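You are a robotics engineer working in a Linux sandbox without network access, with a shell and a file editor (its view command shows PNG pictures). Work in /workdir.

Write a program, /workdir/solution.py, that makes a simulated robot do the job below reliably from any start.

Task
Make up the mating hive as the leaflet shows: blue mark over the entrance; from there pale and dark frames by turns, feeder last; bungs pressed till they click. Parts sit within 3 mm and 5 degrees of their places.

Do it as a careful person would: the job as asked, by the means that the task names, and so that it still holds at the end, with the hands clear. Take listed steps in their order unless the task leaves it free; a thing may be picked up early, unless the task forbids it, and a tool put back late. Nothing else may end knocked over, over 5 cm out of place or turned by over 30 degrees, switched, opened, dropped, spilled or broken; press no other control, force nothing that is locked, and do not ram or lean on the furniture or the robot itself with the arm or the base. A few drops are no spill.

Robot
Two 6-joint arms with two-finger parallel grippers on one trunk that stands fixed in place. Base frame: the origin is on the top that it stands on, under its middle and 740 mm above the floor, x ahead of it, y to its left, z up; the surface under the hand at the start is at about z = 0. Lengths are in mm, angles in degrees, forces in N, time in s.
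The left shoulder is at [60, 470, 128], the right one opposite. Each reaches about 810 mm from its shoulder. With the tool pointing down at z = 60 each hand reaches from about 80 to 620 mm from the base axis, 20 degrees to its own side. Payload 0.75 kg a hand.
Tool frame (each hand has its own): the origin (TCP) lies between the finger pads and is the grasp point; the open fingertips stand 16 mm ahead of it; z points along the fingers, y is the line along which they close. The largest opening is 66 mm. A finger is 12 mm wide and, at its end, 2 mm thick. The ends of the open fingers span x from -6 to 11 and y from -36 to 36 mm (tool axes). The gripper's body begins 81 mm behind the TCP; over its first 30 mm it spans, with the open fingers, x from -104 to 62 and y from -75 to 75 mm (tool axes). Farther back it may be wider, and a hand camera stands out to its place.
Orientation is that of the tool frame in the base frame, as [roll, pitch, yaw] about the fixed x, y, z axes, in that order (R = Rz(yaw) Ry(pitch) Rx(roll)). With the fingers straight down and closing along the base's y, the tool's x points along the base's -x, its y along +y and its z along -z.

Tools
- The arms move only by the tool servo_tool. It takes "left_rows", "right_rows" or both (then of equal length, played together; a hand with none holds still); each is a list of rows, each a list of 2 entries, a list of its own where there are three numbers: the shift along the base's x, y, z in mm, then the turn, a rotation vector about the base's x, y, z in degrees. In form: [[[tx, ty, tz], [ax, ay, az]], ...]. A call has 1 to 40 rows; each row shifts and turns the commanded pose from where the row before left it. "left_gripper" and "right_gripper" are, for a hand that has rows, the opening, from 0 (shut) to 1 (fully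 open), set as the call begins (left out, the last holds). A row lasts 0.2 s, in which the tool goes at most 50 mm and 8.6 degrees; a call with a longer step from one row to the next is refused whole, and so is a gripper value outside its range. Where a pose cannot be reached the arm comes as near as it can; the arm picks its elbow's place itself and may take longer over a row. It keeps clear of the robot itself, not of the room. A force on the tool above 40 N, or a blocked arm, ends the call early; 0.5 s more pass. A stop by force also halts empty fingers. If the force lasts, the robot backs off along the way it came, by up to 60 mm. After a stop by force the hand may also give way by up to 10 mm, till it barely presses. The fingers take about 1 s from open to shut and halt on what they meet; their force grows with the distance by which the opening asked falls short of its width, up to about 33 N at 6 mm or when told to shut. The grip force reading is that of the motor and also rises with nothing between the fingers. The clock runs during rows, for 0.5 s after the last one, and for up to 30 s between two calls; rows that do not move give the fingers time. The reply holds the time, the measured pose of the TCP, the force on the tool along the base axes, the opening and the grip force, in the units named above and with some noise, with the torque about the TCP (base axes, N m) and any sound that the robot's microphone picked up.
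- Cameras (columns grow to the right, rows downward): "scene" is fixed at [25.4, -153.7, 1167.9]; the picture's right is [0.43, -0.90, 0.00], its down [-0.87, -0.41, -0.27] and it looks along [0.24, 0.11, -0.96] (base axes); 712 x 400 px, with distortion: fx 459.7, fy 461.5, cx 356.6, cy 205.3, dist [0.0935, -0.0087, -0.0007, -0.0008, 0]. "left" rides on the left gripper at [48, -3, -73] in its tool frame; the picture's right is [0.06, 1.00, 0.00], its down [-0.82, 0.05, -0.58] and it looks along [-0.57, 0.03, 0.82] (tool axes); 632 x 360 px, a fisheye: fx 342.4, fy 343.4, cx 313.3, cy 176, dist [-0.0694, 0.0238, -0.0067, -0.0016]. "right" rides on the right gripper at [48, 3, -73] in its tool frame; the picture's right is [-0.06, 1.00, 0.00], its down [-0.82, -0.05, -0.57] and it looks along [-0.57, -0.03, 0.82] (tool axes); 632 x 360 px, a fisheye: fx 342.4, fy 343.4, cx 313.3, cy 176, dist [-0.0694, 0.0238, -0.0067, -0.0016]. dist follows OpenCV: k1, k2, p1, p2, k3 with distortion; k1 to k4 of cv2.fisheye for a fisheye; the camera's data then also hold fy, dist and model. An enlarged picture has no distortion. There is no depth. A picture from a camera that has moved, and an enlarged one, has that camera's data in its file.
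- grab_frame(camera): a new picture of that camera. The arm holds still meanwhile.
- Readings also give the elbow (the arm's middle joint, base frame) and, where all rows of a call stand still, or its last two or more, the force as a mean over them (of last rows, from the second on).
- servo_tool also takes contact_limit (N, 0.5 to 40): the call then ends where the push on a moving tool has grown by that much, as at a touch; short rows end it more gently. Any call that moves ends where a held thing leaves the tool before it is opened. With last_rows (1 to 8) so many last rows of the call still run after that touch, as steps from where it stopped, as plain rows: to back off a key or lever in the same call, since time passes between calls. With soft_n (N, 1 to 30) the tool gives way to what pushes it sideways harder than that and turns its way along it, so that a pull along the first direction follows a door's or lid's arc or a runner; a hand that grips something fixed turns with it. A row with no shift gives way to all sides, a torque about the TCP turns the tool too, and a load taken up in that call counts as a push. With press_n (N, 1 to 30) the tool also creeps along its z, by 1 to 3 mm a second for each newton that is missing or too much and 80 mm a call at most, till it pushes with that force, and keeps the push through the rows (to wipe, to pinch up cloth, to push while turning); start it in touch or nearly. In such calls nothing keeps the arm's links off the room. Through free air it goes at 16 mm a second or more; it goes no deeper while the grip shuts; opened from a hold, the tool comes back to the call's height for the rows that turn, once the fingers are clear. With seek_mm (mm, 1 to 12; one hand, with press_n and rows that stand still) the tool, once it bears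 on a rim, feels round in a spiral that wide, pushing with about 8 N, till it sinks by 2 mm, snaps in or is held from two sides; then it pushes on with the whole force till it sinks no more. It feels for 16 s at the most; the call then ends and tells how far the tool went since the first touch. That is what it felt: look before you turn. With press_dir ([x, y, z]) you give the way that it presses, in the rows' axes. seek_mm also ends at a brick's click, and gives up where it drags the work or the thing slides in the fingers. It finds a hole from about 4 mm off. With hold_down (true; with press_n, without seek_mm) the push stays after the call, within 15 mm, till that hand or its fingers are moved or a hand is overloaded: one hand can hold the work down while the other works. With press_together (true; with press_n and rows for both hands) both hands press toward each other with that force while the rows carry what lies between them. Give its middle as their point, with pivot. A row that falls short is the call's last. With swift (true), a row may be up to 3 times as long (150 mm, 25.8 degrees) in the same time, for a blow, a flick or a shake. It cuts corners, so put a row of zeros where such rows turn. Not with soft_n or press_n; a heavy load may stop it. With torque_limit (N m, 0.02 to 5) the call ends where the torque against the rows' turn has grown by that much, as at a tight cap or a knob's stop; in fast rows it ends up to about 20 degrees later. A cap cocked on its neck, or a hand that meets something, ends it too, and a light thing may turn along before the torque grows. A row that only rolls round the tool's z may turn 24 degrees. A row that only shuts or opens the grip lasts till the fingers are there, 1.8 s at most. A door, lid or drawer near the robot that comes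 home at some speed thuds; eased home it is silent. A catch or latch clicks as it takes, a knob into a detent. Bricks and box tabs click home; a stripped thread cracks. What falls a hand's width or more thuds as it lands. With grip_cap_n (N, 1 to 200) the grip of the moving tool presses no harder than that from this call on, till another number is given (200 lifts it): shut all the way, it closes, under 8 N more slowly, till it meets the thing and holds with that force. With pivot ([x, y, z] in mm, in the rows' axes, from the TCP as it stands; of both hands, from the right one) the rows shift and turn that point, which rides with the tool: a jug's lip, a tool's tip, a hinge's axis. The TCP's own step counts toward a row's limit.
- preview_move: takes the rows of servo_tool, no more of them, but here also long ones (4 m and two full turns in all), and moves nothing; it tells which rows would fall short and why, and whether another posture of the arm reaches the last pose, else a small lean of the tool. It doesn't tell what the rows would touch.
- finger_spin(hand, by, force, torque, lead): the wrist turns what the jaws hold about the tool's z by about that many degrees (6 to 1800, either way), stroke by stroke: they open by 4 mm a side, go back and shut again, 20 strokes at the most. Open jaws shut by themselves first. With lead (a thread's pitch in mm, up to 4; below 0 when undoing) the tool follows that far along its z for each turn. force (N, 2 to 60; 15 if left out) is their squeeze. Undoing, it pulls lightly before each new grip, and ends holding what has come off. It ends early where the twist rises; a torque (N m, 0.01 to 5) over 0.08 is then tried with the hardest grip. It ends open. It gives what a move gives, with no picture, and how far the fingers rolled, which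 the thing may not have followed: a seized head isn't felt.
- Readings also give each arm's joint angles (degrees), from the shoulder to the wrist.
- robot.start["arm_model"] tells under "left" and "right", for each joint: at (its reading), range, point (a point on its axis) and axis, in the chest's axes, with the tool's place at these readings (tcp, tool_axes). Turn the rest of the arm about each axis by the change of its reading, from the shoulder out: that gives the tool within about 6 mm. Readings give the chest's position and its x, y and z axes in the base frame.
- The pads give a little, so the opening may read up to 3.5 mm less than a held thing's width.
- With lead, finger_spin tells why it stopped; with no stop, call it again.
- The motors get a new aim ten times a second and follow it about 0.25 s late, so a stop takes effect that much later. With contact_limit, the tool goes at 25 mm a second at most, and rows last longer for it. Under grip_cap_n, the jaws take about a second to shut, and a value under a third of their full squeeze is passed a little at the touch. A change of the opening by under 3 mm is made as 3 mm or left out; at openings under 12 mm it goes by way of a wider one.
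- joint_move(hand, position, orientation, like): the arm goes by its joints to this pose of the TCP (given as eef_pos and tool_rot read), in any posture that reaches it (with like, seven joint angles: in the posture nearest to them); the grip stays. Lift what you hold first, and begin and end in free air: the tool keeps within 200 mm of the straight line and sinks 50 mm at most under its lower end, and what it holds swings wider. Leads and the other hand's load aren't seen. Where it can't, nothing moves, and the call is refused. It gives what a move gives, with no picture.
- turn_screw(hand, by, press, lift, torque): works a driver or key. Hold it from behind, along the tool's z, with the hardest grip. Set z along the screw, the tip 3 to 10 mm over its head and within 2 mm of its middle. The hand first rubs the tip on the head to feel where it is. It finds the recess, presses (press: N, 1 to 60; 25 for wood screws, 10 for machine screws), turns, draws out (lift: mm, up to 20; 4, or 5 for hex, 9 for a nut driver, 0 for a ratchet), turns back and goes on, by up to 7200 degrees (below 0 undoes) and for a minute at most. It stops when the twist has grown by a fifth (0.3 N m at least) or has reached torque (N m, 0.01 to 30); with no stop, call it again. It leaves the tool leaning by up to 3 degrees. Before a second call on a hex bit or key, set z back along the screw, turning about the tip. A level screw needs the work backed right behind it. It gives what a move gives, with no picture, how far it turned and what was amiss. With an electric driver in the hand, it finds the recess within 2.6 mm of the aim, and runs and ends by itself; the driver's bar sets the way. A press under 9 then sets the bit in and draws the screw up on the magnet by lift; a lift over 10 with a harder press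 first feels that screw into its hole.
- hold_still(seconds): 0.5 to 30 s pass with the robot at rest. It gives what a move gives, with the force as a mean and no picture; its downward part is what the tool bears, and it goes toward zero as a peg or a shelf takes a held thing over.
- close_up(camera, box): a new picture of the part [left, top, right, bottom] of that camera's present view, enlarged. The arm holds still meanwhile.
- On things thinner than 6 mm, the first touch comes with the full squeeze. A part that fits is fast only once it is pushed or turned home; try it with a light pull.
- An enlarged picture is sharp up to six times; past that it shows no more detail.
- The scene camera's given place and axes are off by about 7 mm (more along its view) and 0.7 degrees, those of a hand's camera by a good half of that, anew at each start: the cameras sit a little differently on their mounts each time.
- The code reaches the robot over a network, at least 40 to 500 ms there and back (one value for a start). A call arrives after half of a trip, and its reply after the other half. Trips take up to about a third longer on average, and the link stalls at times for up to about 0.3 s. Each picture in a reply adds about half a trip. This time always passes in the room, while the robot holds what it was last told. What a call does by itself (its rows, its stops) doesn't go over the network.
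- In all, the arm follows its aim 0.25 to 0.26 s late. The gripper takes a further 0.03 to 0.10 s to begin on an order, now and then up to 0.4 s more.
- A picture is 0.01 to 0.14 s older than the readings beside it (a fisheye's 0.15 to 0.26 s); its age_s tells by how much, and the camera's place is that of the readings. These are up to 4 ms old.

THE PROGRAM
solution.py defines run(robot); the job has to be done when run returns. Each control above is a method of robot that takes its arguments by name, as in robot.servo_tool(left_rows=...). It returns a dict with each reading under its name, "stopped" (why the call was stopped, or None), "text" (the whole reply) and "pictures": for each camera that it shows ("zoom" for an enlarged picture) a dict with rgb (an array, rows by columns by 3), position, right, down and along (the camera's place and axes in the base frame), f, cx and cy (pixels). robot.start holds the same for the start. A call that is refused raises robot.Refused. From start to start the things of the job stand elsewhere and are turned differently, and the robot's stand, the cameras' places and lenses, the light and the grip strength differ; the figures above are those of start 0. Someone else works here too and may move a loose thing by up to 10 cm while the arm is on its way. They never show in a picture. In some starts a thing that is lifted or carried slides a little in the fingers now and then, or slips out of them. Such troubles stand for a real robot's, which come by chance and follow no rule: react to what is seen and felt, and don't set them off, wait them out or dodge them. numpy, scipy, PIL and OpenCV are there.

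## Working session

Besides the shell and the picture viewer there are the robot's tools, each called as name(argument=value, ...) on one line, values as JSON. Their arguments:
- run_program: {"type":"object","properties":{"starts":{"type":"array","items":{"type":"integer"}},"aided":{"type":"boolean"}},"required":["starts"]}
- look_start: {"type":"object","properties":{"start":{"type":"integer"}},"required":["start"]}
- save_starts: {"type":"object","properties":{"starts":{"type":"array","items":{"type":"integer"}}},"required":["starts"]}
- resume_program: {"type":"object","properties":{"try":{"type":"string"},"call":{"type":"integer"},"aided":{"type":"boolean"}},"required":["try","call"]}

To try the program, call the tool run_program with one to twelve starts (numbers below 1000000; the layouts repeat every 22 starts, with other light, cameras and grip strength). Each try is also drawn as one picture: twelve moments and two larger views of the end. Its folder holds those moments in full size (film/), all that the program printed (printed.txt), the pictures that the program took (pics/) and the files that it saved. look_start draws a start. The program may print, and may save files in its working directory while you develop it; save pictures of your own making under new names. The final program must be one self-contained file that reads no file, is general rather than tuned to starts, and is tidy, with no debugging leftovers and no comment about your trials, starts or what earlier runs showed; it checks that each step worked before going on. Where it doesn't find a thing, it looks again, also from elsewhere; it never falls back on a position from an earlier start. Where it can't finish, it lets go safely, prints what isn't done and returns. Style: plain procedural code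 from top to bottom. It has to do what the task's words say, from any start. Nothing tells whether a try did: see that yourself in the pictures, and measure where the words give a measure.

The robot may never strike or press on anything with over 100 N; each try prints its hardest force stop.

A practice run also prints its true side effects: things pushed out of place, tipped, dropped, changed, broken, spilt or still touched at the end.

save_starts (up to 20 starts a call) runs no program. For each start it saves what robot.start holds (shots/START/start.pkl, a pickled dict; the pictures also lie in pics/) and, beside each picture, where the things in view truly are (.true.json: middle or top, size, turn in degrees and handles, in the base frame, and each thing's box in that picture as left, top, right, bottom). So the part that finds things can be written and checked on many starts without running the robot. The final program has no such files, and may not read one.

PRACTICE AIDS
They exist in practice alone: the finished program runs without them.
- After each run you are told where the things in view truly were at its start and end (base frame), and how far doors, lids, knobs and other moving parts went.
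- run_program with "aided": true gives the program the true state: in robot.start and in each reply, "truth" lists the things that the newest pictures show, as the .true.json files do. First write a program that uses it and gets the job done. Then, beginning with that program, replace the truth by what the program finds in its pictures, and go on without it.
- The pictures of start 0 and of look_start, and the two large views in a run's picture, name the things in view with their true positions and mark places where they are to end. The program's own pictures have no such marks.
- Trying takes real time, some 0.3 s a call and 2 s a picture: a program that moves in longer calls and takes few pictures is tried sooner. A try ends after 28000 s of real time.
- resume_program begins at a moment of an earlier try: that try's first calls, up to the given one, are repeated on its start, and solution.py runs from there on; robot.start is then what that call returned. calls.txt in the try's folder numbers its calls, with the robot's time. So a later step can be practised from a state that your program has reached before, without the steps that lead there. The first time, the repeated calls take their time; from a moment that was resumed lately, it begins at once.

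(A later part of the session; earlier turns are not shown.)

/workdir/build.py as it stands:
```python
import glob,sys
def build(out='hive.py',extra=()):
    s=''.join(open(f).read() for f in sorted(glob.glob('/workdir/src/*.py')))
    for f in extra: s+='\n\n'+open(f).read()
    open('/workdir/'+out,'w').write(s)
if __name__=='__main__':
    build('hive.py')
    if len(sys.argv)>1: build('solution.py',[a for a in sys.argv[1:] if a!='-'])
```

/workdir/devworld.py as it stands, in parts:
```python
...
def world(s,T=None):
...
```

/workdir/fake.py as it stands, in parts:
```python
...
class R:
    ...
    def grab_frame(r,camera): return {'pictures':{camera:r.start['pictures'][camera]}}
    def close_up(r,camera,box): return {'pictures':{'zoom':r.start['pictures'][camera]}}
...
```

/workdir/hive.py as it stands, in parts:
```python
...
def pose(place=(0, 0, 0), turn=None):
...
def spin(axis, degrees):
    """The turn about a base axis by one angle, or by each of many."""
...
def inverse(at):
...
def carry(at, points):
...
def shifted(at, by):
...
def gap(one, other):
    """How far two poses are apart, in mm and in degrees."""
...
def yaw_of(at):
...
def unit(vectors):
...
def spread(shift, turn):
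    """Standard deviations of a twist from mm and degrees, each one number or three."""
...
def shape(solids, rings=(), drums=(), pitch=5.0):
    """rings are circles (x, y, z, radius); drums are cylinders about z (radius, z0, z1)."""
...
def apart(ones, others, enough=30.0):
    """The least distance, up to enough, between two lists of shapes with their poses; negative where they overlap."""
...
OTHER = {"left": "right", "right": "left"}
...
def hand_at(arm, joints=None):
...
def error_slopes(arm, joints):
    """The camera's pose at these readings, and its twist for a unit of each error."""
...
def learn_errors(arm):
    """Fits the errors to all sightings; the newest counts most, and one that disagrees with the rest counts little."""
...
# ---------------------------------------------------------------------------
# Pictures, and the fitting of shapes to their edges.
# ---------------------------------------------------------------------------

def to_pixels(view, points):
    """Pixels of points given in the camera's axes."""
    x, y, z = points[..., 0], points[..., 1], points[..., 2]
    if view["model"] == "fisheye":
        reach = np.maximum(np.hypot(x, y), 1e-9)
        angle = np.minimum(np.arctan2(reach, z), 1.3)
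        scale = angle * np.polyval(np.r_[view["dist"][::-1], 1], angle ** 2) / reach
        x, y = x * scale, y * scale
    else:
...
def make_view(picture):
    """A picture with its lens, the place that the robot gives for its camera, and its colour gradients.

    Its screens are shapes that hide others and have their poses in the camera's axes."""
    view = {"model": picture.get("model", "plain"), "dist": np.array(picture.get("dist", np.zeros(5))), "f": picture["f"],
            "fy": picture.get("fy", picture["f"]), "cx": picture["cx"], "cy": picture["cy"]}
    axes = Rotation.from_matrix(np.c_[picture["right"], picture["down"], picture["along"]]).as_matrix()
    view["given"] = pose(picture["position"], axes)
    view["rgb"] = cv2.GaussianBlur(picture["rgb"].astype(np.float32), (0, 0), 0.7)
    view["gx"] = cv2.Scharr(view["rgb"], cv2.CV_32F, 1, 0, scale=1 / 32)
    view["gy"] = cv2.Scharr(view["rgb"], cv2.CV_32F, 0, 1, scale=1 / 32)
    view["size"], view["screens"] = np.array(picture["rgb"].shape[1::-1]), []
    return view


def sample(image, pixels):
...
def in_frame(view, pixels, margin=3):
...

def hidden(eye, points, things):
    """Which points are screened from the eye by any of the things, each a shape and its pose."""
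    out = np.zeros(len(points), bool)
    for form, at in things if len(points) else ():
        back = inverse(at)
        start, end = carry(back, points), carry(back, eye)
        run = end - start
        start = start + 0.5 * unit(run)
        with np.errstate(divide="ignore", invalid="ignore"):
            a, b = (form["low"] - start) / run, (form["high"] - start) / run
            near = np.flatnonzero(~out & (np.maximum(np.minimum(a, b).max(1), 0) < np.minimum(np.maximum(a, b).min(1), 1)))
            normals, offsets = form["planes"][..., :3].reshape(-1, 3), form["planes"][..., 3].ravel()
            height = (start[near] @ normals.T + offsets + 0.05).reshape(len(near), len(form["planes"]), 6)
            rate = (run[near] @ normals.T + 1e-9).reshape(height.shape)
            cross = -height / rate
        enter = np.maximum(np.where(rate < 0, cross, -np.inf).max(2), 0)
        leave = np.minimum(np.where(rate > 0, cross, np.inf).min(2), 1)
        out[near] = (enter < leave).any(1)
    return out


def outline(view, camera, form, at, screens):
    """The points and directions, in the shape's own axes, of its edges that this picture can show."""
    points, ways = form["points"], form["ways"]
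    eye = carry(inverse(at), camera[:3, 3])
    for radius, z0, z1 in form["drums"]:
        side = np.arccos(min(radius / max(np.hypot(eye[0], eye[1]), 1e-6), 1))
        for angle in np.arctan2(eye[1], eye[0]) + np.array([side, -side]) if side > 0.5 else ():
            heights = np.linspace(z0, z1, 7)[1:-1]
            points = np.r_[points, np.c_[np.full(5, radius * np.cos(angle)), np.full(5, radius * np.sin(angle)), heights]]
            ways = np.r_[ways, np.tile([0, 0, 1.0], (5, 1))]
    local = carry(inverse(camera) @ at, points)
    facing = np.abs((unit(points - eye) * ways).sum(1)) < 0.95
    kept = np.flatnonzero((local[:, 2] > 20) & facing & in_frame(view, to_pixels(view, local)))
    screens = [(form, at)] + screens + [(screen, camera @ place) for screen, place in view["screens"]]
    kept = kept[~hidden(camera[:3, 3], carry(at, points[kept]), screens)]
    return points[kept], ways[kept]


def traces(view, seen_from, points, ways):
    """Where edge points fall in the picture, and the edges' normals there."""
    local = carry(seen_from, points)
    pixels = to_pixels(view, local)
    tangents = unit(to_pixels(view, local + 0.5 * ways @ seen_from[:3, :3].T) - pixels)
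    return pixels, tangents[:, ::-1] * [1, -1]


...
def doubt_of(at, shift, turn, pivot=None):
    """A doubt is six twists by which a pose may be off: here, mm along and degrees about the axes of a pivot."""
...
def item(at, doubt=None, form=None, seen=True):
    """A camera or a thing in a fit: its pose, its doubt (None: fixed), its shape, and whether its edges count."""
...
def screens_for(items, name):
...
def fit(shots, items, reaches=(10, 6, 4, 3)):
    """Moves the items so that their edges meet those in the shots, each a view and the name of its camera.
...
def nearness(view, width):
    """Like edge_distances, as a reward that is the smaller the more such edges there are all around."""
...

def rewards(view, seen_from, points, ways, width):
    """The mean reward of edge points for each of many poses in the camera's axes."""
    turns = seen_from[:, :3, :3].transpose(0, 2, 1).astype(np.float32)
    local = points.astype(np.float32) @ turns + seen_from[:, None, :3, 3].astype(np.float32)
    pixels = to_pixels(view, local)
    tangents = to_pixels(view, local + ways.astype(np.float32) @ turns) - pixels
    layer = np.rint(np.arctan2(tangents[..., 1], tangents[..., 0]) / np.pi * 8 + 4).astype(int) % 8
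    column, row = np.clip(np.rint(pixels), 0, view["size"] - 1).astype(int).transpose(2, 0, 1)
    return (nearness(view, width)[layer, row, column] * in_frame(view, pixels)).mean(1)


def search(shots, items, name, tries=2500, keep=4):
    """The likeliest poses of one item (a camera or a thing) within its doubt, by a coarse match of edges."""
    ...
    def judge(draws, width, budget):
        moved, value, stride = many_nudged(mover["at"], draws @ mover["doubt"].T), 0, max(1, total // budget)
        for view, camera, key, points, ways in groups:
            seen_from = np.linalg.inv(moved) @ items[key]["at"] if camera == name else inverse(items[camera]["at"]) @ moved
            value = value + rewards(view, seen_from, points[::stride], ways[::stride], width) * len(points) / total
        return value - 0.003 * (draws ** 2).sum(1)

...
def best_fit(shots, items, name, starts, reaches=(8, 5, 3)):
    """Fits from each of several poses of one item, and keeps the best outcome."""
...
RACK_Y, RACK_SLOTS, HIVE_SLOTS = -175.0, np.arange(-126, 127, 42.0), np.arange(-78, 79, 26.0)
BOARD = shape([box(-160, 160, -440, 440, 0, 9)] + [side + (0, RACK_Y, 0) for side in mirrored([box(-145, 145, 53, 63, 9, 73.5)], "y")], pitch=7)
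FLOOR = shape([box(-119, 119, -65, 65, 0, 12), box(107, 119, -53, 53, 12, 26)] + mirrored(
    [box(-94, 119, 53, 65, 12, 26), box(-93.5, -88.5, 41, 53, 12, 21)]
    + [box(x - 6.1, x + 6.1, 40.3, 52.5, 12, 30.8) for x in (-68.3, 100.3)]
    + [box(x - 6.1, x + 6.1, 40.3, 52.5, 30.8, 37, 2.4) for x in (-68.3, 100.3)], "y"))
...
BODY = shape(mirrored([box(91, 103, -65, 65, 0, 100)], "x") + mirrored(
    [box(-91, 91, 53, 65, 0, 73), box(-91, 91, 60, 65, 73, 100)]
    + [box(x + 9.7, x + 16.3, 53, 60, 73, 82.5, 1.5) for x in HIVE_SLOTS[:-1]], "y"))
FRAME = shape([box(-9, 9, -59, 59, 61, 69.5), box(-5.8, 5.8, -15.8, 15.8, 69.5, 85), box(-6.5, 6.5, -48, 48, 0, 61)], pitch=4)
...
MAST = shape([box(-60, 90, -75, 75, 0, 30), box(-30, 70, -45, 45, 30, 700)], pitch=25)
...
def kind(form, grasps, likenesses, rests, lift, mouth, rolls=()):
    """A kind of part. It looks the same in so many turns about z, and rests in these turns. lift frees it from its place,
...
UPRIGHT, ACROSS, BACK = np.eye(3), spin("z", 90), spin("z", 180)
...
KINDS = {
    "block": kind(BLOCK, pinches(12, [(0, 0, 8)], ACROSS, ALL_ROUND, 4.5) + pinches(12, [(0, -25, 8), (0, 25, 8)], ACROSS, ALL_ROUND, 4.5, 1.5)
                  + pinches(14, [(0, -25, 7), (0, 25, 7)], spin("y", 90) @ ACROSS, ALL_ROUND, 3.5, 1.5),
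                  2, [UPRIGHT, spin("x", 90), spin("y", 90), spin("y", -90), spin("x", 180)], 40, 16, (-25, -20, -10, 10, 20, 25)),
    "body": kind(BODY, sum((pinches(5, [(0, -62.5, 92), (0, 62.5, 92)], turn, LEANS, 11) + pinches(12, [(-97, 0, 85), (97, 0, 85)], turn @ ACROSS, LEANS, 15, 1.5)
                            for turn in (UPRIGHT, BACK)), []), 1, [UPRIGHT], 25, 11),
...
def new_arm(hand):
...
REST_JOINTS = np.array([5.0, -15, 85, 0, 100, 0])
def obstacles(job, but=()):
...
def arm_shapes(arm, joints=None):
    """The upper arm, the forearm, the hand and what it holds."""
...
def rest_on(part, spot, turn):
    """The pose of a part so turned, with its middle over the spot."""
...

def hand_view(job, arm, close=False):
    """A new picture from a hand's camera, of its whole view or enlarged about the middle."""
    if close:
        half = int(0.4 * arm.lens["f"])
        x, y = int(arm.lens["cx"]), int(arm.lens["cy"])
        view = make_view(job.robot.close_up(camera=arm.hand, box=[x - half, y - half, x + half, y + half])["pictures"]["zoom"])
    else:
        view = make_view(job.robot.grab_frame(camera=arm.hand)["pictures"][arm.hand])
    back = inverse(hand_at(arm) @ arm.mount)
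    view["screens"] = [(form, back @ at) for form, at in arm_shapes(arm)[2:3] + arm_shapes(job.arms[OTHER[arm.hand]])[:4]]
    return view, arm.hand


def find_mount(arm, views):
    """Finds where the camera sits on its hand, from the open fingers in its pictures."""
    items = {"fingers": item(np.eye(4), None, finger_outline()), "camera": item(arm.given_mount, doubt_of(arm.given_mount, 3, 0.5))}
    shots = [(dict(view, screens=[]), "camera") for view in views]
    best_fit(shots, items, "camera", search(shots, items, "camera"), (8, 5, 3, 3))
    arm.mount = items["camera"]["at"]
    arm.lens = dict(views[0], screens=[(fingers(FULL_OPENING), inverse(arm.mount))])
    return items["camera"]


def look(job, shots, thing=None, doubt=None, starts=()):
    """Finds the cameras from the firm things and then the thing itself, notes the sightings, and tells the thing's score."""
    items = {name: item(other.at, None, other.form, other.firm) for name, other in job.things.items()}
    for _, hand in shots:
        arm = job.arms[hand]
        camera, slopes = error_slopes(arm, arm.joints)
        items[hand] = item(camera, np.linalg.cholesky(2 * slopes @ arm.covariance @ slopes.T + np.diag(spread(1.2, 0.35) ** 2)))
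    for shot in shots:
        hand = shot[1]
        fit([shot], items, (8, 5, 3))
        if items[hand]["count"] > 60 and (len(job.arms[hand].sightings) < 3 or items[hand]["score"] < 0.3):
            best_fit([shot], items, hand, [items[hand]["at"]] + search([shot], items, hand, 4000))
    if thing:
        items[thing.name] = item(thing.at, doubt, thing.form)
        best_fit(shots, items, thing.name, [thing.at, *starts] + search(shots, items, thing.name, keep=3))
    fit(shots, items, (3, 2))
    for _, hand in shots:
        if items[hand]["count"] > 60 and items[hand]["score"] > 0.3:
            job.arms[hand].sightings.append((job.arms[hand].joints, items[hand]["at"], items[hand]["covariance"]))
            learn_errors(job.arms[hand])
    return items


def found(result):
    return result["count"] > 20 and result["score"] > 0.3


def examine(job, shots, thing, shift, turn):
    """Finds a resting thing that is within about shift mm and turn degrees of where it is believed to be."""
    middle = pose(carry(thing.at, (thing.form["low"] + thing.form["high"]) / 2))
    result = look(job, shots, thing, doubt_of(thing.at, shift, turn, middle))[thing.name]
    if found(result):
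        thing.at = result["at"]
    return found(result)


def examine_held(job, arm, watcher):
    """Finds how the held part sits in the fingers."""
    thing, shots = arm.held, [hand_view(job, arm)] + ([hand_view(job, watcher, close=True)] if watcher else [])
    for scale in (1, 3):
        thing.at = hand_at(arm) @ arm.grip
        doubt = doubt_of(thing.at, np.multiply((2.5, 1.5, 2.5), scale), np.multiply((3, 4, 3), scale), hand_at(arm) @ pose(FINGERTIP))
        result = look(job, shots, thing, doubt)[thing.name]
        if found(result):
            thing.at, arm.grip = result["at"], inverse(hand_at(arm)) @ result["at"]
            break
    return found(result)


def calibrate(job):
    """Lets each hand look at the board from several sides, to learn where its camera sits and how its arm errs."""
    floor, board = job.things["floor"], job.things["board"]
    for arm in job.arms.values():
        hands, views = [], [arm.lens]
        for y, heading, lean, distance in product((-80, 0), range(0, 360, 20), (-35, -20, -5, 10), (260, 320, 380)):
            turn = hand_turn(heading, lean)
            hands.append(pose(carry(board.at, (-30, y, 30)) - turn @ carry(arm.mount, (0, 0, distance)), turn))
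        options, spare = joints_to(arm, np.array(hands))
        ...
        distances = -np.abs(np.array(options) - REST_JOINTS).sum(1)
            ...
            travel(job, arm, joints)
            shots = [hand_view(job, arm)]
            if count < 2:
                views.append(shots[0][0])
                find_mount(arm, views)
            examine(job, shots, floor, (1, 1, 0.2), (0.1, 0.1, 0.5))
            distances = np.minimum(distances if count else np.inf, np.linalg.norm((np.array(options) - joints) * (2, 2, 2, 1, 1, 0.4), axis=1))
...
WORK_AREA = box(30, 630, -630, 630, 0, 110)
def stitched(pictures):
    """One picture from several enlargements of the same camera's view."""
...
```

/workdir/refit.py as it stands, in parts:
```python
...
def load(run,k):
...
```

```bash
cd /workdir; python3 - <<'EOF'
import re
s=open('src/d_vision.py').read()
# colours
s=s.replace('''def hidden(eye, points, things):''','''def tint(view, colour):
    """How like one of the COLOURS each pixel is, from 0 to 1."""
    redness, yellowness, red_leeway, yellow_leeway, bright = COLOURS[colour]
    red, green, blue = np.moveaxis(view["rgb"] * view["balance"], -1, 0)
    total = red + green + blue + 1
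    off = (((red - green) / total - redness) / red_leeway) ** 2 + (((green - blue) / total - yellowness) / yellow_leeway) ** 2
    return (np.minimum(total / bright, 1) ** 3 / (1 + off ** 2)).astype(np.float32)


def hidden(eye, points, things):''')
s=s.replace('''    view["size"], view["screens"] = np.array(picture["rgb"].shape[1::-1]), []
''','''    view["size"], view["screens"] = np.array(picture["rgb"].shape[1::-1]), []
    view["balance"] = np.float32([1.2, 1.2, 1.2])
''')
s=s.replace('''def outline(view, camera, form, at, screens):''','''def in_sight(view, camera, points, screens):
    """The pixels of points, and which of them the picture shows."""
    local = carry(inverse(camera), points)
    pixels = to_pixels(view, local)
    shown = (local[:, 2] > 20) & in_frame(view, pixels)
    shown[shown] = ~hidden(camera[:3, 3], points[shown], screens + [(form, camera @ at) for form, at in view["screens"]])
    return pixels, shown


def outline(view, camera, form, at, screens):''')
a=s.index('    local = carry(inverse(camera) @ at, points)\n    facing'); b=s.index('def traces(')
s=s[:a]+'''    kept = (np.abs((unit(points - eye) * ways).sum(1)) < 0.95) & in_sight(view, camera, carry(at, points), [(form, at)] + screens)[1]
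    return points[kept], ways[kept]


'''+s[b:]
s=s.replace('''def rewards(view, seen_from, points, ways, width):
    """The mean reward of edge points for each of many poses in the camera's axes."""''','''def rewards(view, seen_from, points, ways, layers):
    """The mean reward of edge points for each of many poses in the camera's axes."""''')
s=s.replace("return (nearness(view, width)[layer, row, column] * in_frame(view, pixels)).mean(1)","return (layers[layer, row, column] * (in_frame(view, pixels) & (local[..., 2] > 20))).mean(1)")
s=s.replace("points[::stride], ways[::stride], width) *","points[::stride], ways[::stride], nearness(view, width)) *")
s=s.replace('''# Pictures, and the fitting of shapes to their edges.
# ---------------------------------------------------------------------------
''','''# Pictures, and the fitting of shapes to their edges.
# ---------------------------------------------------------------------------

# Colours in a picture that is balanced on the board: R - G and G - B as shares of R + G + B,
# the leeway of each, and the R + G + B below which a pixel is too dim.
BOARD_COLOUR = np.array([215, 195, 165])
COLOURS = {"white": (0.003, 0.0, 0.022, 0.035, 660), "pale": (0.025, 0.07, 0.04, 0.055, 660), "brown": (0.11, 0.07, 0.045, 0.04, 250),
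           "pink": (0.18, 0.012, 0.075, 0.03, 300), "red": (0.33, 0.025, 0.15, 0.05, 250), "yellow": (0.045, 0.23, 0.06, 0.09, 400),
           "green": (-0.05, 0.08, 0.045, 0.05, 250), "blue": (-0.14, -0.25, 0.16, 0.17, 60)}

''')
open('src/d_vision.py','w').write(s)

s=open('src/e_parts.py').read()
s=s.replace('''    "block": kind(''','''    "floor": kind(FLOOR, [], 1, [UPRIGHT], 0, 0),
    "block": kind(''')
s+='''
# The leaflet's steps in their order: each part's kind and colour, what it sits on, and where.
STEPS = {
    "entrance block": ("block", "pale", "floor", (-80.5, 0, 12)),
    "body": ("body", "white", "floor", (16, 0, 26.5)),
    "feeder": ("frame", "pink", "body", (HIVE_SLOTS[6], 0, 12)),
    **{f"dark frame {i + 1}": ("frame", "brown", "body", (x, 0, 12)) for i, x in enumerate(HIVE_SLOTS[1:6:2])},
    **{f"pale frame {i + 1}": ("frame", "pale", "body", (x, 0, 12)) for i, x in enumerate(HIVE_SLOTS[0:6:2])},
    "inner cover": ("cover", "pale", "body", (0, 0, 93)),
    "yellow bung": ("small bung", "yellow", "inner cover", (-40, 0, 7)),
    "red bung": ("big bung", "red", "inner cover", (62, 0, 7)),
    "roof": ("roof", "white", "inner cover", (0, 0, 22)),
}
'''
open('src/e_parts.py','w').write(s)

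s=open('src/h_look.py').read()
a=s.index('def hand_view('); b=s.index('def find_mount(')
s=s[:a]+'''def screen_arms(job, view, camera):
    """Notes in a view where the arms and the mast stand in its way."""
    shapes = [(MAST, np.eye(4))]
    for arm in job.arms.values():
        shapes += arm_shapes(arm)[2:3] if arm is view["arm"] else arm_shapes(arm)[:4]
    view["screens"] = [(form, inverse(camera) @ at) for form, at in shapes]
    return view


def hand_view(job, arm, close=False):
    """A new picture from a hand's camera, of its whole view or enlarged about the middle."""
    if close:
        half = int(0.4 * arm.lens["f"])
        x, y = int(arm.lens["cx"]), int(arm.lens["cy"])
        picture = job.robot.close_up(camera=arm.hand, box=[x - half, y - half, x + half, y + half])["pictures"]["zoom"]
    else:
        picture = job.robot.grab_frame(camera=arm.hand)["pictures"][arm.hand]
    return screen_arms(job, dict(make_view(picture), arm=arm, joints=arm.joints), hand_at(arm) @ arm.mount)


'''+s[b:]
a=s.index('def look('); b=s.index('def found(')
s=s[:a]+'''def camera_item(job, view):
    if view["arm"] is None:
        return item(job.scene_camera, doubt_of(job.scene_camera, 1, 0.1))
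    camera, slopes = error_slopes(view["arm"], view["joints"])
    return item(camera, np.linalg.cholesky(2 * slopes @ view["arm"].covariance @ slopes.T + np.diag(spread(1.2, 0.35) ** 2)))


def look(job, views, thing=None, doubt=None):
    """Finds the cameras, named by their numbers, from the firm things and then the thing itself, and notes the sightings."""
    items = {name: item(other.at, None, other.form, other.firm) for name, other in job.things.items()}
    shots = [(view, number) for number, view in enumerate(views)]
    for view, number in shots:
        items[number] = camera_item(job, view)
        fit([(view, number)], items, (8, 5, 3))
        if view["arm"] and items[number]["count"] > 60 and (len(view["arm"].sightings) < 3 or items[number]["score"] < 0.3):
            best_fit([(view, number)], items, number, [items[number]["at"]] + search([(view, number)], items, number, 4000))
    if thing:
        items[thing.name] = item(thing.at, doubt, thing.form)
        best_fit(shots, items, thing.name, [thing.at] + search(shots, items, thing.name, keep=3))
    fit(shots, items, (3, 2))
    for view, number in shots:
        if view["arm"] and items[number]["count"] > 60 and items[number]["score"] > 0.3:
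            earlier = [sighting for sighting in view["arm"].sightings if sighting[0] is not view["joints"]]
            view["arm"].sightings = earlier + [(view["joints"], items[number]["at"], items[number]["covariance"])]
            learn_errors(view["arm"])
    return items


'''+s[b:]
s=s.replace("def examine(job, shots, thing","def examine(job, views, thing").replace("result = look(job, shots, thing","result = look(job, views, thing").replace("thing, shots = arm.held,","thing, views = arm.held,")
s=s.replace('''            shots = [hand_view(job, arm)]
            if count < 2:
                views.append(shots[0][0])
                find_mount(arm, views)
            examine(job, shots, floor''','''            views.append(hand_view(job, arm))
            if count < 2:
                find_mount(arm, views)
            examine(job, views[-1:], floor''')
open('src/h_look.py','w').write(s)

s=open('src/i_survey.py').read()
s+='''

def scene_view(job):
    """A new, enlarged picture of the work area from the scene camera."""
    lens = job.scene_lens
    pixels = to_pixels(lens, carry(inverse(lens["given"]), WORK_AREA))
    low, high = np.clip([pixels.min(0), pixels.max(0)], 0, lens["size"])
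    zoom = np.clip(1.05 * np.linalg.norm(lens["given"][:3, 3] - WORK_AREA.mean(0)) / lens["f"], 1.5, 5)
    tile = np.minimum(lens["size"] / zoom, high - low)
    corners = product(*map(np.linspace, low, high - tile, np.ceil((high - low - 10) / (tile - 10)).astype(int)))
    pictures = [job.robot.close_up(camera="scene", box=[int(x) for x in np.r_[corner, corner + tile]])["pictures"]["zoom"] for corner in corners]
    return screen_arms(job, dict(make_view(stitched(pictures)), arm=None), job.scene_camera)


def balance(job, view, camera):
    """Balances a view's colours on the board's top."""
    if "board" in job.things:
        points = carry(job.things["board"].at, list(product(range(-150, 151, 20), range(-430, 431, 20), [9.5])))
        pixels, shown = in_sight(view, camera, points, obstacles(job))
        if shown.sum() > 20:
            view["balance"] = (BOARD_COLOUR / np.maximum(np.median(sample(view["rgb"], pixels[shown]), 0), 40)).astype(np.float32)


def share_of(colour, view, camera, points, screens):
    """How much of the points that a view shows has this colour; None if it shows few of them."""
    pixels, shown = in_sight(view, camera, points, screens)
    return sample(tint(view, colour), pixels[shown]).mean() if shown.mean() > 0.3 else None


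def unclaimed_tint(job, view, camera, thing):
    """Where the thing's colour is near in a view, except on other things of that colour."""
    likeness = cv2.blur(tint(view, thing.colour), (3, 3))
    for other in job.things.values():
        if other.colour == thing.colour and other is not thing:
            for corners in carry(inverse(camera) @ other.at, other.form["corners"]).reshape(-1, 8, 3):
                if corners[:, 2].min() > 20:
                    cv2.fillConvexPoly(likeness, cv2.convexHull(to_pixels(view, corners).astype(np.int32)), 0)
    return cv2.dilate(likeness, np.ones((9, 9), np.uint8))


def spots_near(job, thing, middle, radius):
    """A grid of places in the work area, each on top of whatever is there."""
    low, size = WORK_AREA.min(0)[:2], np.ptp(WORK_AREA, axis=0)[:2].astype(int)
    heights = np.zeros(size[::-1], np.float32)
    solids = [solid for form, at in obstacles(job, but=[thing.name]) for solid in carry(at, form["corners"]).reshape(-1, 8, 3)]
    for solid in sorted(solids, key=lambda solid: solid[:, 2].max()):
        cv2.fillConvexPoly(heights, cv2.convexHull((solid[:, :2] - low).astype(np.int32)), solid[:, 2].max())
    step = 8 if np.ptp(thing.form["corners"], axis=0).max() > 150 else 5
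    rows, columns = np.mgrid[:size[1]:step, :size[0]:step].reshape(2, -1)
    spots = np.c_[columns + low[0], rows + low[1], heights[rows, columns]]
    return spots[(np.linalg.norm(spots[:, :2] - middle[:2], axis=1) < radius) & (spots[:, 2] < 168)]


def top_edges(form, turn):
    """About 40 points and directions on the edges that show from anywhere above a shape so turned."""
    eyes = [turn.T @ eye for eye in product((-3000, 3000), (-3000, 3000), [7000])]
    kept = np.flatnonzero(~np.any([hidden(eye, form["points"], [(form, np.eye(4))]) for eye in eyes], axis=0))
    kept = kept[np.linspace(0, len(kept) - 1, 40).astype(int)]
    return form["points"][kept], form["ways"][kept]


def likely_poses(view, camera, thing, colouring, spots, keep):
    """The poses, resting on the spots, in which the thing's top edges best meet edges of its colour."""
    part, layers, choices = thing.kind, nearness(view, 5) * colouring, []
    lifted = carry(inverse(camera), spots + (0, 0, part.middle[2]))
    size = 2 * int(np.ptp(part.form["corners"], axis=0).max() * view["f"] / np.median(np.abs(lifted[:, 2])) / 3) + 1
    spots = spots[(lifted[:, 2] > 20) & (sample(cv2.blur(colouring, (size, size)), to_pixels(view, lifted)) > 0.1)]
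    for rest in part.rests if len(spots) else ():
        points, ways = top_edges(part.form, rest)
        yaws = range(0, 180, 180 if abs(rest[2, 2]) > 0.5 else 15) if part.form["drums"] else range(0, 180, 5)
        stances = np.array([rest_on(part, np.zeros(3), spin("z", yaw) @ rest) for yaw in yaws])
        poses, values = np.tile(np.eye(4), (len(spots), 1, 1)), []
        for stance in stances:
            poses[:] = stance
            poses[:, :3, 3] += spots
            values.append(rewards(view, inverse(camera) @ poses, points, ways, layers))
        stance_of, value = np.argmax(values, 0), np.max(values, 0)
        for _ in range(keep):
            best = value.argmax()
            choices.append((value[best], shifted(stances[stance_of[best]], spots[best])))
            value[np.linalg.norm(spots - spots[best], axis=1) < 25] = -1
    return [at for value, at in choices if value > max(0.08, 0.6 * max(choice[0] for choice in choices))]


def marked_end(job, view, camera, body, at):
    """The body's pose with its blue mark at -x; None if neither the view nor what was known tells which end that is."""
    patch = np.array(list(product([-104], (-9, 0, 9), (45, 52, 59))))
    screens = [(body.form, at)] + obstacles(job, but=[body.name])
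    ends = [at, at @ pose(turn=BACK)]
    for end, other_end in (ends, ends[::-1]):
        blue = share_of("blue", view, camera, carry(end, patch), screens)
        if blue is not None and unit(carry(inverse(end), camera[:3, 3]) - patch[4])[0] < -0.1 and not 0.1 < blue < 0.4:
            return end if blue > 0.25 else other_end
    return next((end for end in ends if body.at is not None and gap(end, body.at)[1] < 45), None)


def locate(job, view, thing, radius=2000):
    """Searches a view for a resting thing, within the radius of where it was, and enters it among the known things if it is there."""
    cameras = look(job, [view]) if "board" in job.things else {0: item(view["given"])}
    camera, part = cameras[0]["at"], thing.kind
    balance(job, view, camera)
    colouring = unclaimed_tint(job, view, camera, thing)
    spots = spots_near(job, thing, np.zeros(3) if thing.at is None else carry(thing.at, part.middle), radius)
    guesses = likely_poses(view, camera, thing, colouring, spots, 2 if radius < 100 else 4)
    guesses += [] if thing.at is None else [thing.at]
    if part.form is FRAME:
        guesses += [at for at in slots(job) if thing.at is None or gap(at, thing.at)[0] < radius]
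    others = {name: item(other.at, None, other.form, False) for name, other in job.things.items() if other is not thing}
    best_value, best = 0, None
    for guess in guesses:
        tilt = 15 if part.form["drums"] else 3
        doubt = doubt_of(guess, (5, 5, 3), (tilt, tilt, 3), pose(carry(guess, part.middle)))
        items = {**others, 0: item(camera), thing.name: item(guess, doubt, part.form)}
        best_fit([(view, 0)], items, thing.name, [guess] + search([(view, 0)], items, thing.name, 600, 1))
        for turn in (UPRIGHT, BACK) if len(part.likenesses) == 1 else (UPRIGHT,):
            result = item(items[thing.name]["at"] @ pose(turn=turn), doubt, part.form)
            fit([(view, 0)], {**items, thing.name: result}, (3, 2))
            points = outline(view, camera, part.form, result["at"], screens_for(items, thing.name))[0]
            pixels = to_pixels(view, carry(inverse(camera) @ result["at"], points))
            merit = result["score"] * sample(colouring, pixels).mean() if len(points) > 0.2 * len(part.form["points"]) else 0
            value = (merit - 0.3) * np.sqrt(len(points))
            if value > best_value and apart([(part.form, result["at"])], obstacles(job, but=[thing.name]), 0) > -7:
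                best_value, best = value, result["at"]
    if best is not None and part.form is BODY:
        best = marked_end(job, view, camera, thing, best)
    if best is not None:
        thing.at, job.things[thing.name] = best, thing
    return best is not None


def slots(job):
    """The poses in which a frame can hang, in the rack and in the body."""
    hung = [job.things["board"].at @ pose((x, RACK_Y, 12.5)) for x in RACK_SLOTS]
    return hung + [job.things["body"].at @ pose((x, 0, 12)) for x in HIVE_SLOTS if "body" in job.things and job.things["body"].firm]


def new_thing(name, part, colour):
    return SimpleNamespace(name=name, kind=KINDS.get(part), form=KINDS[part].form if part else BOARD, colour=colour, at=None, home=None, firm=False)


def find_board(job, view):
    """Finds the floor and the board under it in the scene view, and with them the camera's true pose."""
    floor, board = new_thing("floor", "floor", "green"), new_thing("board", None, None)
    if not locate(job, view, floor):
        return False
    outcomes = []
    for yaw in yaw_of(floor.at) + np.array([0, 180]):
        at = pose(floor.at[:3, 3] * (1, 1, 0), spin("z", yaw))
        items = {"floor": item(shifted(at, (0, 0, 9)), None, FLOOR), "board": item(at @ pose((0.7, 0, 0)), None, BOARD),
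                 0: item(view["given"], doubt_of(view["given"], (10, 10, 10), (0.8, 0.8, 1.2), at))}
        outcomes.append((best_fit([(view, 0)], items, 0, search([(view, 0)], items, 0), (8, 5, 3, 2)), items))
    items = max(outcomes, key=lambda outcome: outcome[0])[1]
    del job.things["floor"]
    if items[0]["score"] > 0.25:
        job.scene_camera = items[0]["at"]
        for thing in (board, floor):
            thing.at, thing.firm, job.things[thing.name] = items[thing.name]["at"], True, thing
    return "board" in job.things


def read_rack(job, view):
    """Tells the frames in the rack apart by the colours of their top bars."""
    balance(job, view, job.scene_camera)
    bar = [(0, y, 70) for y in (-48, -38, -28, 28, 38, 48)] + [(0, y, 85.5) for y in (-8, 0, 8)]
    for at in slots(job):
        waiting = [thing for thing in job.parts.values() if thing.form is FRAME and thing.name not in job.things]
        shares = {colour: share_of(colour, view, job.scene_camera, carry(at, bar), [(FRAME, at)]) or 0 for colour in ("pink", "brown", "pale")}
        thing = next((thing for thing in waiting if shares[thing.colour] >= max(0.45, *shares.values())), None)
        if thing:
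            thing.at, job.things[thing.name] = at, thing
'''
open('src/i_survey.py','w').write(s)
EOF
python3 build.py; cat > t23.py <<'EOF'
import pickle,dev,devworld,sys,time
from hive import *
import hive
NAME={'entrance block':'block','inner cover':'cover','yellow bung':'small bung','red bung':'big bung'}
for s in map(int,sys.argv[1:]):
    st=pickle.load(open(f'shots/{s}/start.pkl','rb')); W=devworld.world(s)
    job=SimpleNamespace(arms={h:new_arm(h) for h in OTHER},things={},parts={n:new_thing(n,*v[:2]) for n,v in STEPS.items()})
    for a in job.arms.values(): a.joints=REST_JOINTS-(40,0,0,0,0,0)
    v=dict(make_view(stitched(pickle.load(open(f'runs/020_start{s}/tiles.pkl','rb')))),arm=None); job.scene_camera=v['given']; screen_arms(job,v,v['given'])
    t=time.time(); ok=find_board(job,v); print(s,'board',ok,round(time.time()-t),ok and (job.things['floor'].at[:3,3]-W['floor'].at[:3,3]).round(1),ok and round(yaw_of(job.things['floor'].at),1))
    if not ok: continue
    M=W['floor'].at@inverse(job.things['floor'].at); read_rack(job,v); print('  rack',[n[0] for n in job.things][2:])
    for n in ('body','roof','inner cover','entrance block','red bung','yellow bung'):
        t=time.time(); th=job.parts[n]; ok=locate(job,v,th); w=W[NAME.get(n,n)]
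        print('  ',n,ok,round(time.time()-t),ok and (carry(M@th.at,th.kind.middle)-carry(w.at,th.kind.middle)).round(1),ok and (round(np.degrees(np.arccos(th.at[:3,2]@w.at[:3,2]))) if 'bung' in n else round(min(gap(M@th.at@l,w.at)[1] for l in th.kind.likenesses))))
EOF
(timeout 500 python3 t23.py 1 5 18 > /tmp/a.txt 2>&1 &  timeout 500 python3 t23.py 4 12 > /tmp/b.txt 2>&1; wait); cat /tmp/a.txt /tmp/b.txt
```

```text
1 board True 3 [-3.3 -8.9  0. ] -0.9
  rack ['d', 'd', 'd']
   body False 1 False False
   roof True 1 [ 1.9 -1.3 -7.3] 1
   inner cover False 1 False False
   entrance block False 9 False False
   red bung True 0 [-1.6 -0.4  0.4] 2
   yellow bung True 0 [-1.7 -1.6  0.3] 176
5 board False 2 False False
18 board True 3 [-2.9  3.6  0. ] 0.5
  rack ['d', 'p', 'd', 'f', 'p', 'd', 'p']
   body False 1 False False
   roof True 1 [ 3.7 -2.2 -7. ] 0
   inner cover True 1 [-0.5  0.4  4.4] 3
   entrance block True 9 [307.8  75.4   1.7] 54
   red bung True 0 [-0.8  0.8 -1.5] 1
   yellow bung False 0 False False
4 board False 3 False False
12 board True 3 [  1.7 -11.5   0. ] -0.3
  rack ['p', 'd', 'f', 'p', 'd', 'p']
   body False 1 False False
   roof False 1 False False
   inner cover True 1 [-0.1  0.5  4. ] 3
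   entrance block True 9 [-2.6  2.8  2.8] 179
   red bung True 0 [ 0.4 -0.  -1.9] 2
   yellow bung False 0 False False
```

```bash
cd /workdir && ls && wc -l src/*.py
```

```text
__pycache__
build.py
cams006.pkl
dev.py
devhook.py
devworld.py
err9.pkl
fake.py
geo.py
geo1.pkl
hive.py
mock.py
mont.py
pics
refit.py
runs
shots
solution.py
src
start0
t1.py
t10.py
t11.py
t12.py
t13.py
t14.py
t15.py
t16.py
t17.py
t18.py
t19.py
t2.py
t20.py
t21.py
t22.py
t23.py
t3.py
t4.py
t5.py
t6.py
t7.py
t8.py
t9.py
tab.py
truth.py
v
x1.py
x2.py
x3.py
x4.py
x5.py
x6.py
   80 src/a_poses.py
   82 src/b_shapes.py
   99 src/c_arms.py
  297 src/d_vision.py
   99 src/e_parts.py
  115 src/f_motion.py
  212 src/g_plan.py
  120 src/h_look.py
  191 src/i_survey.py
  106 src/j_work.py
   37 src/k_job.py
 1438 total
```

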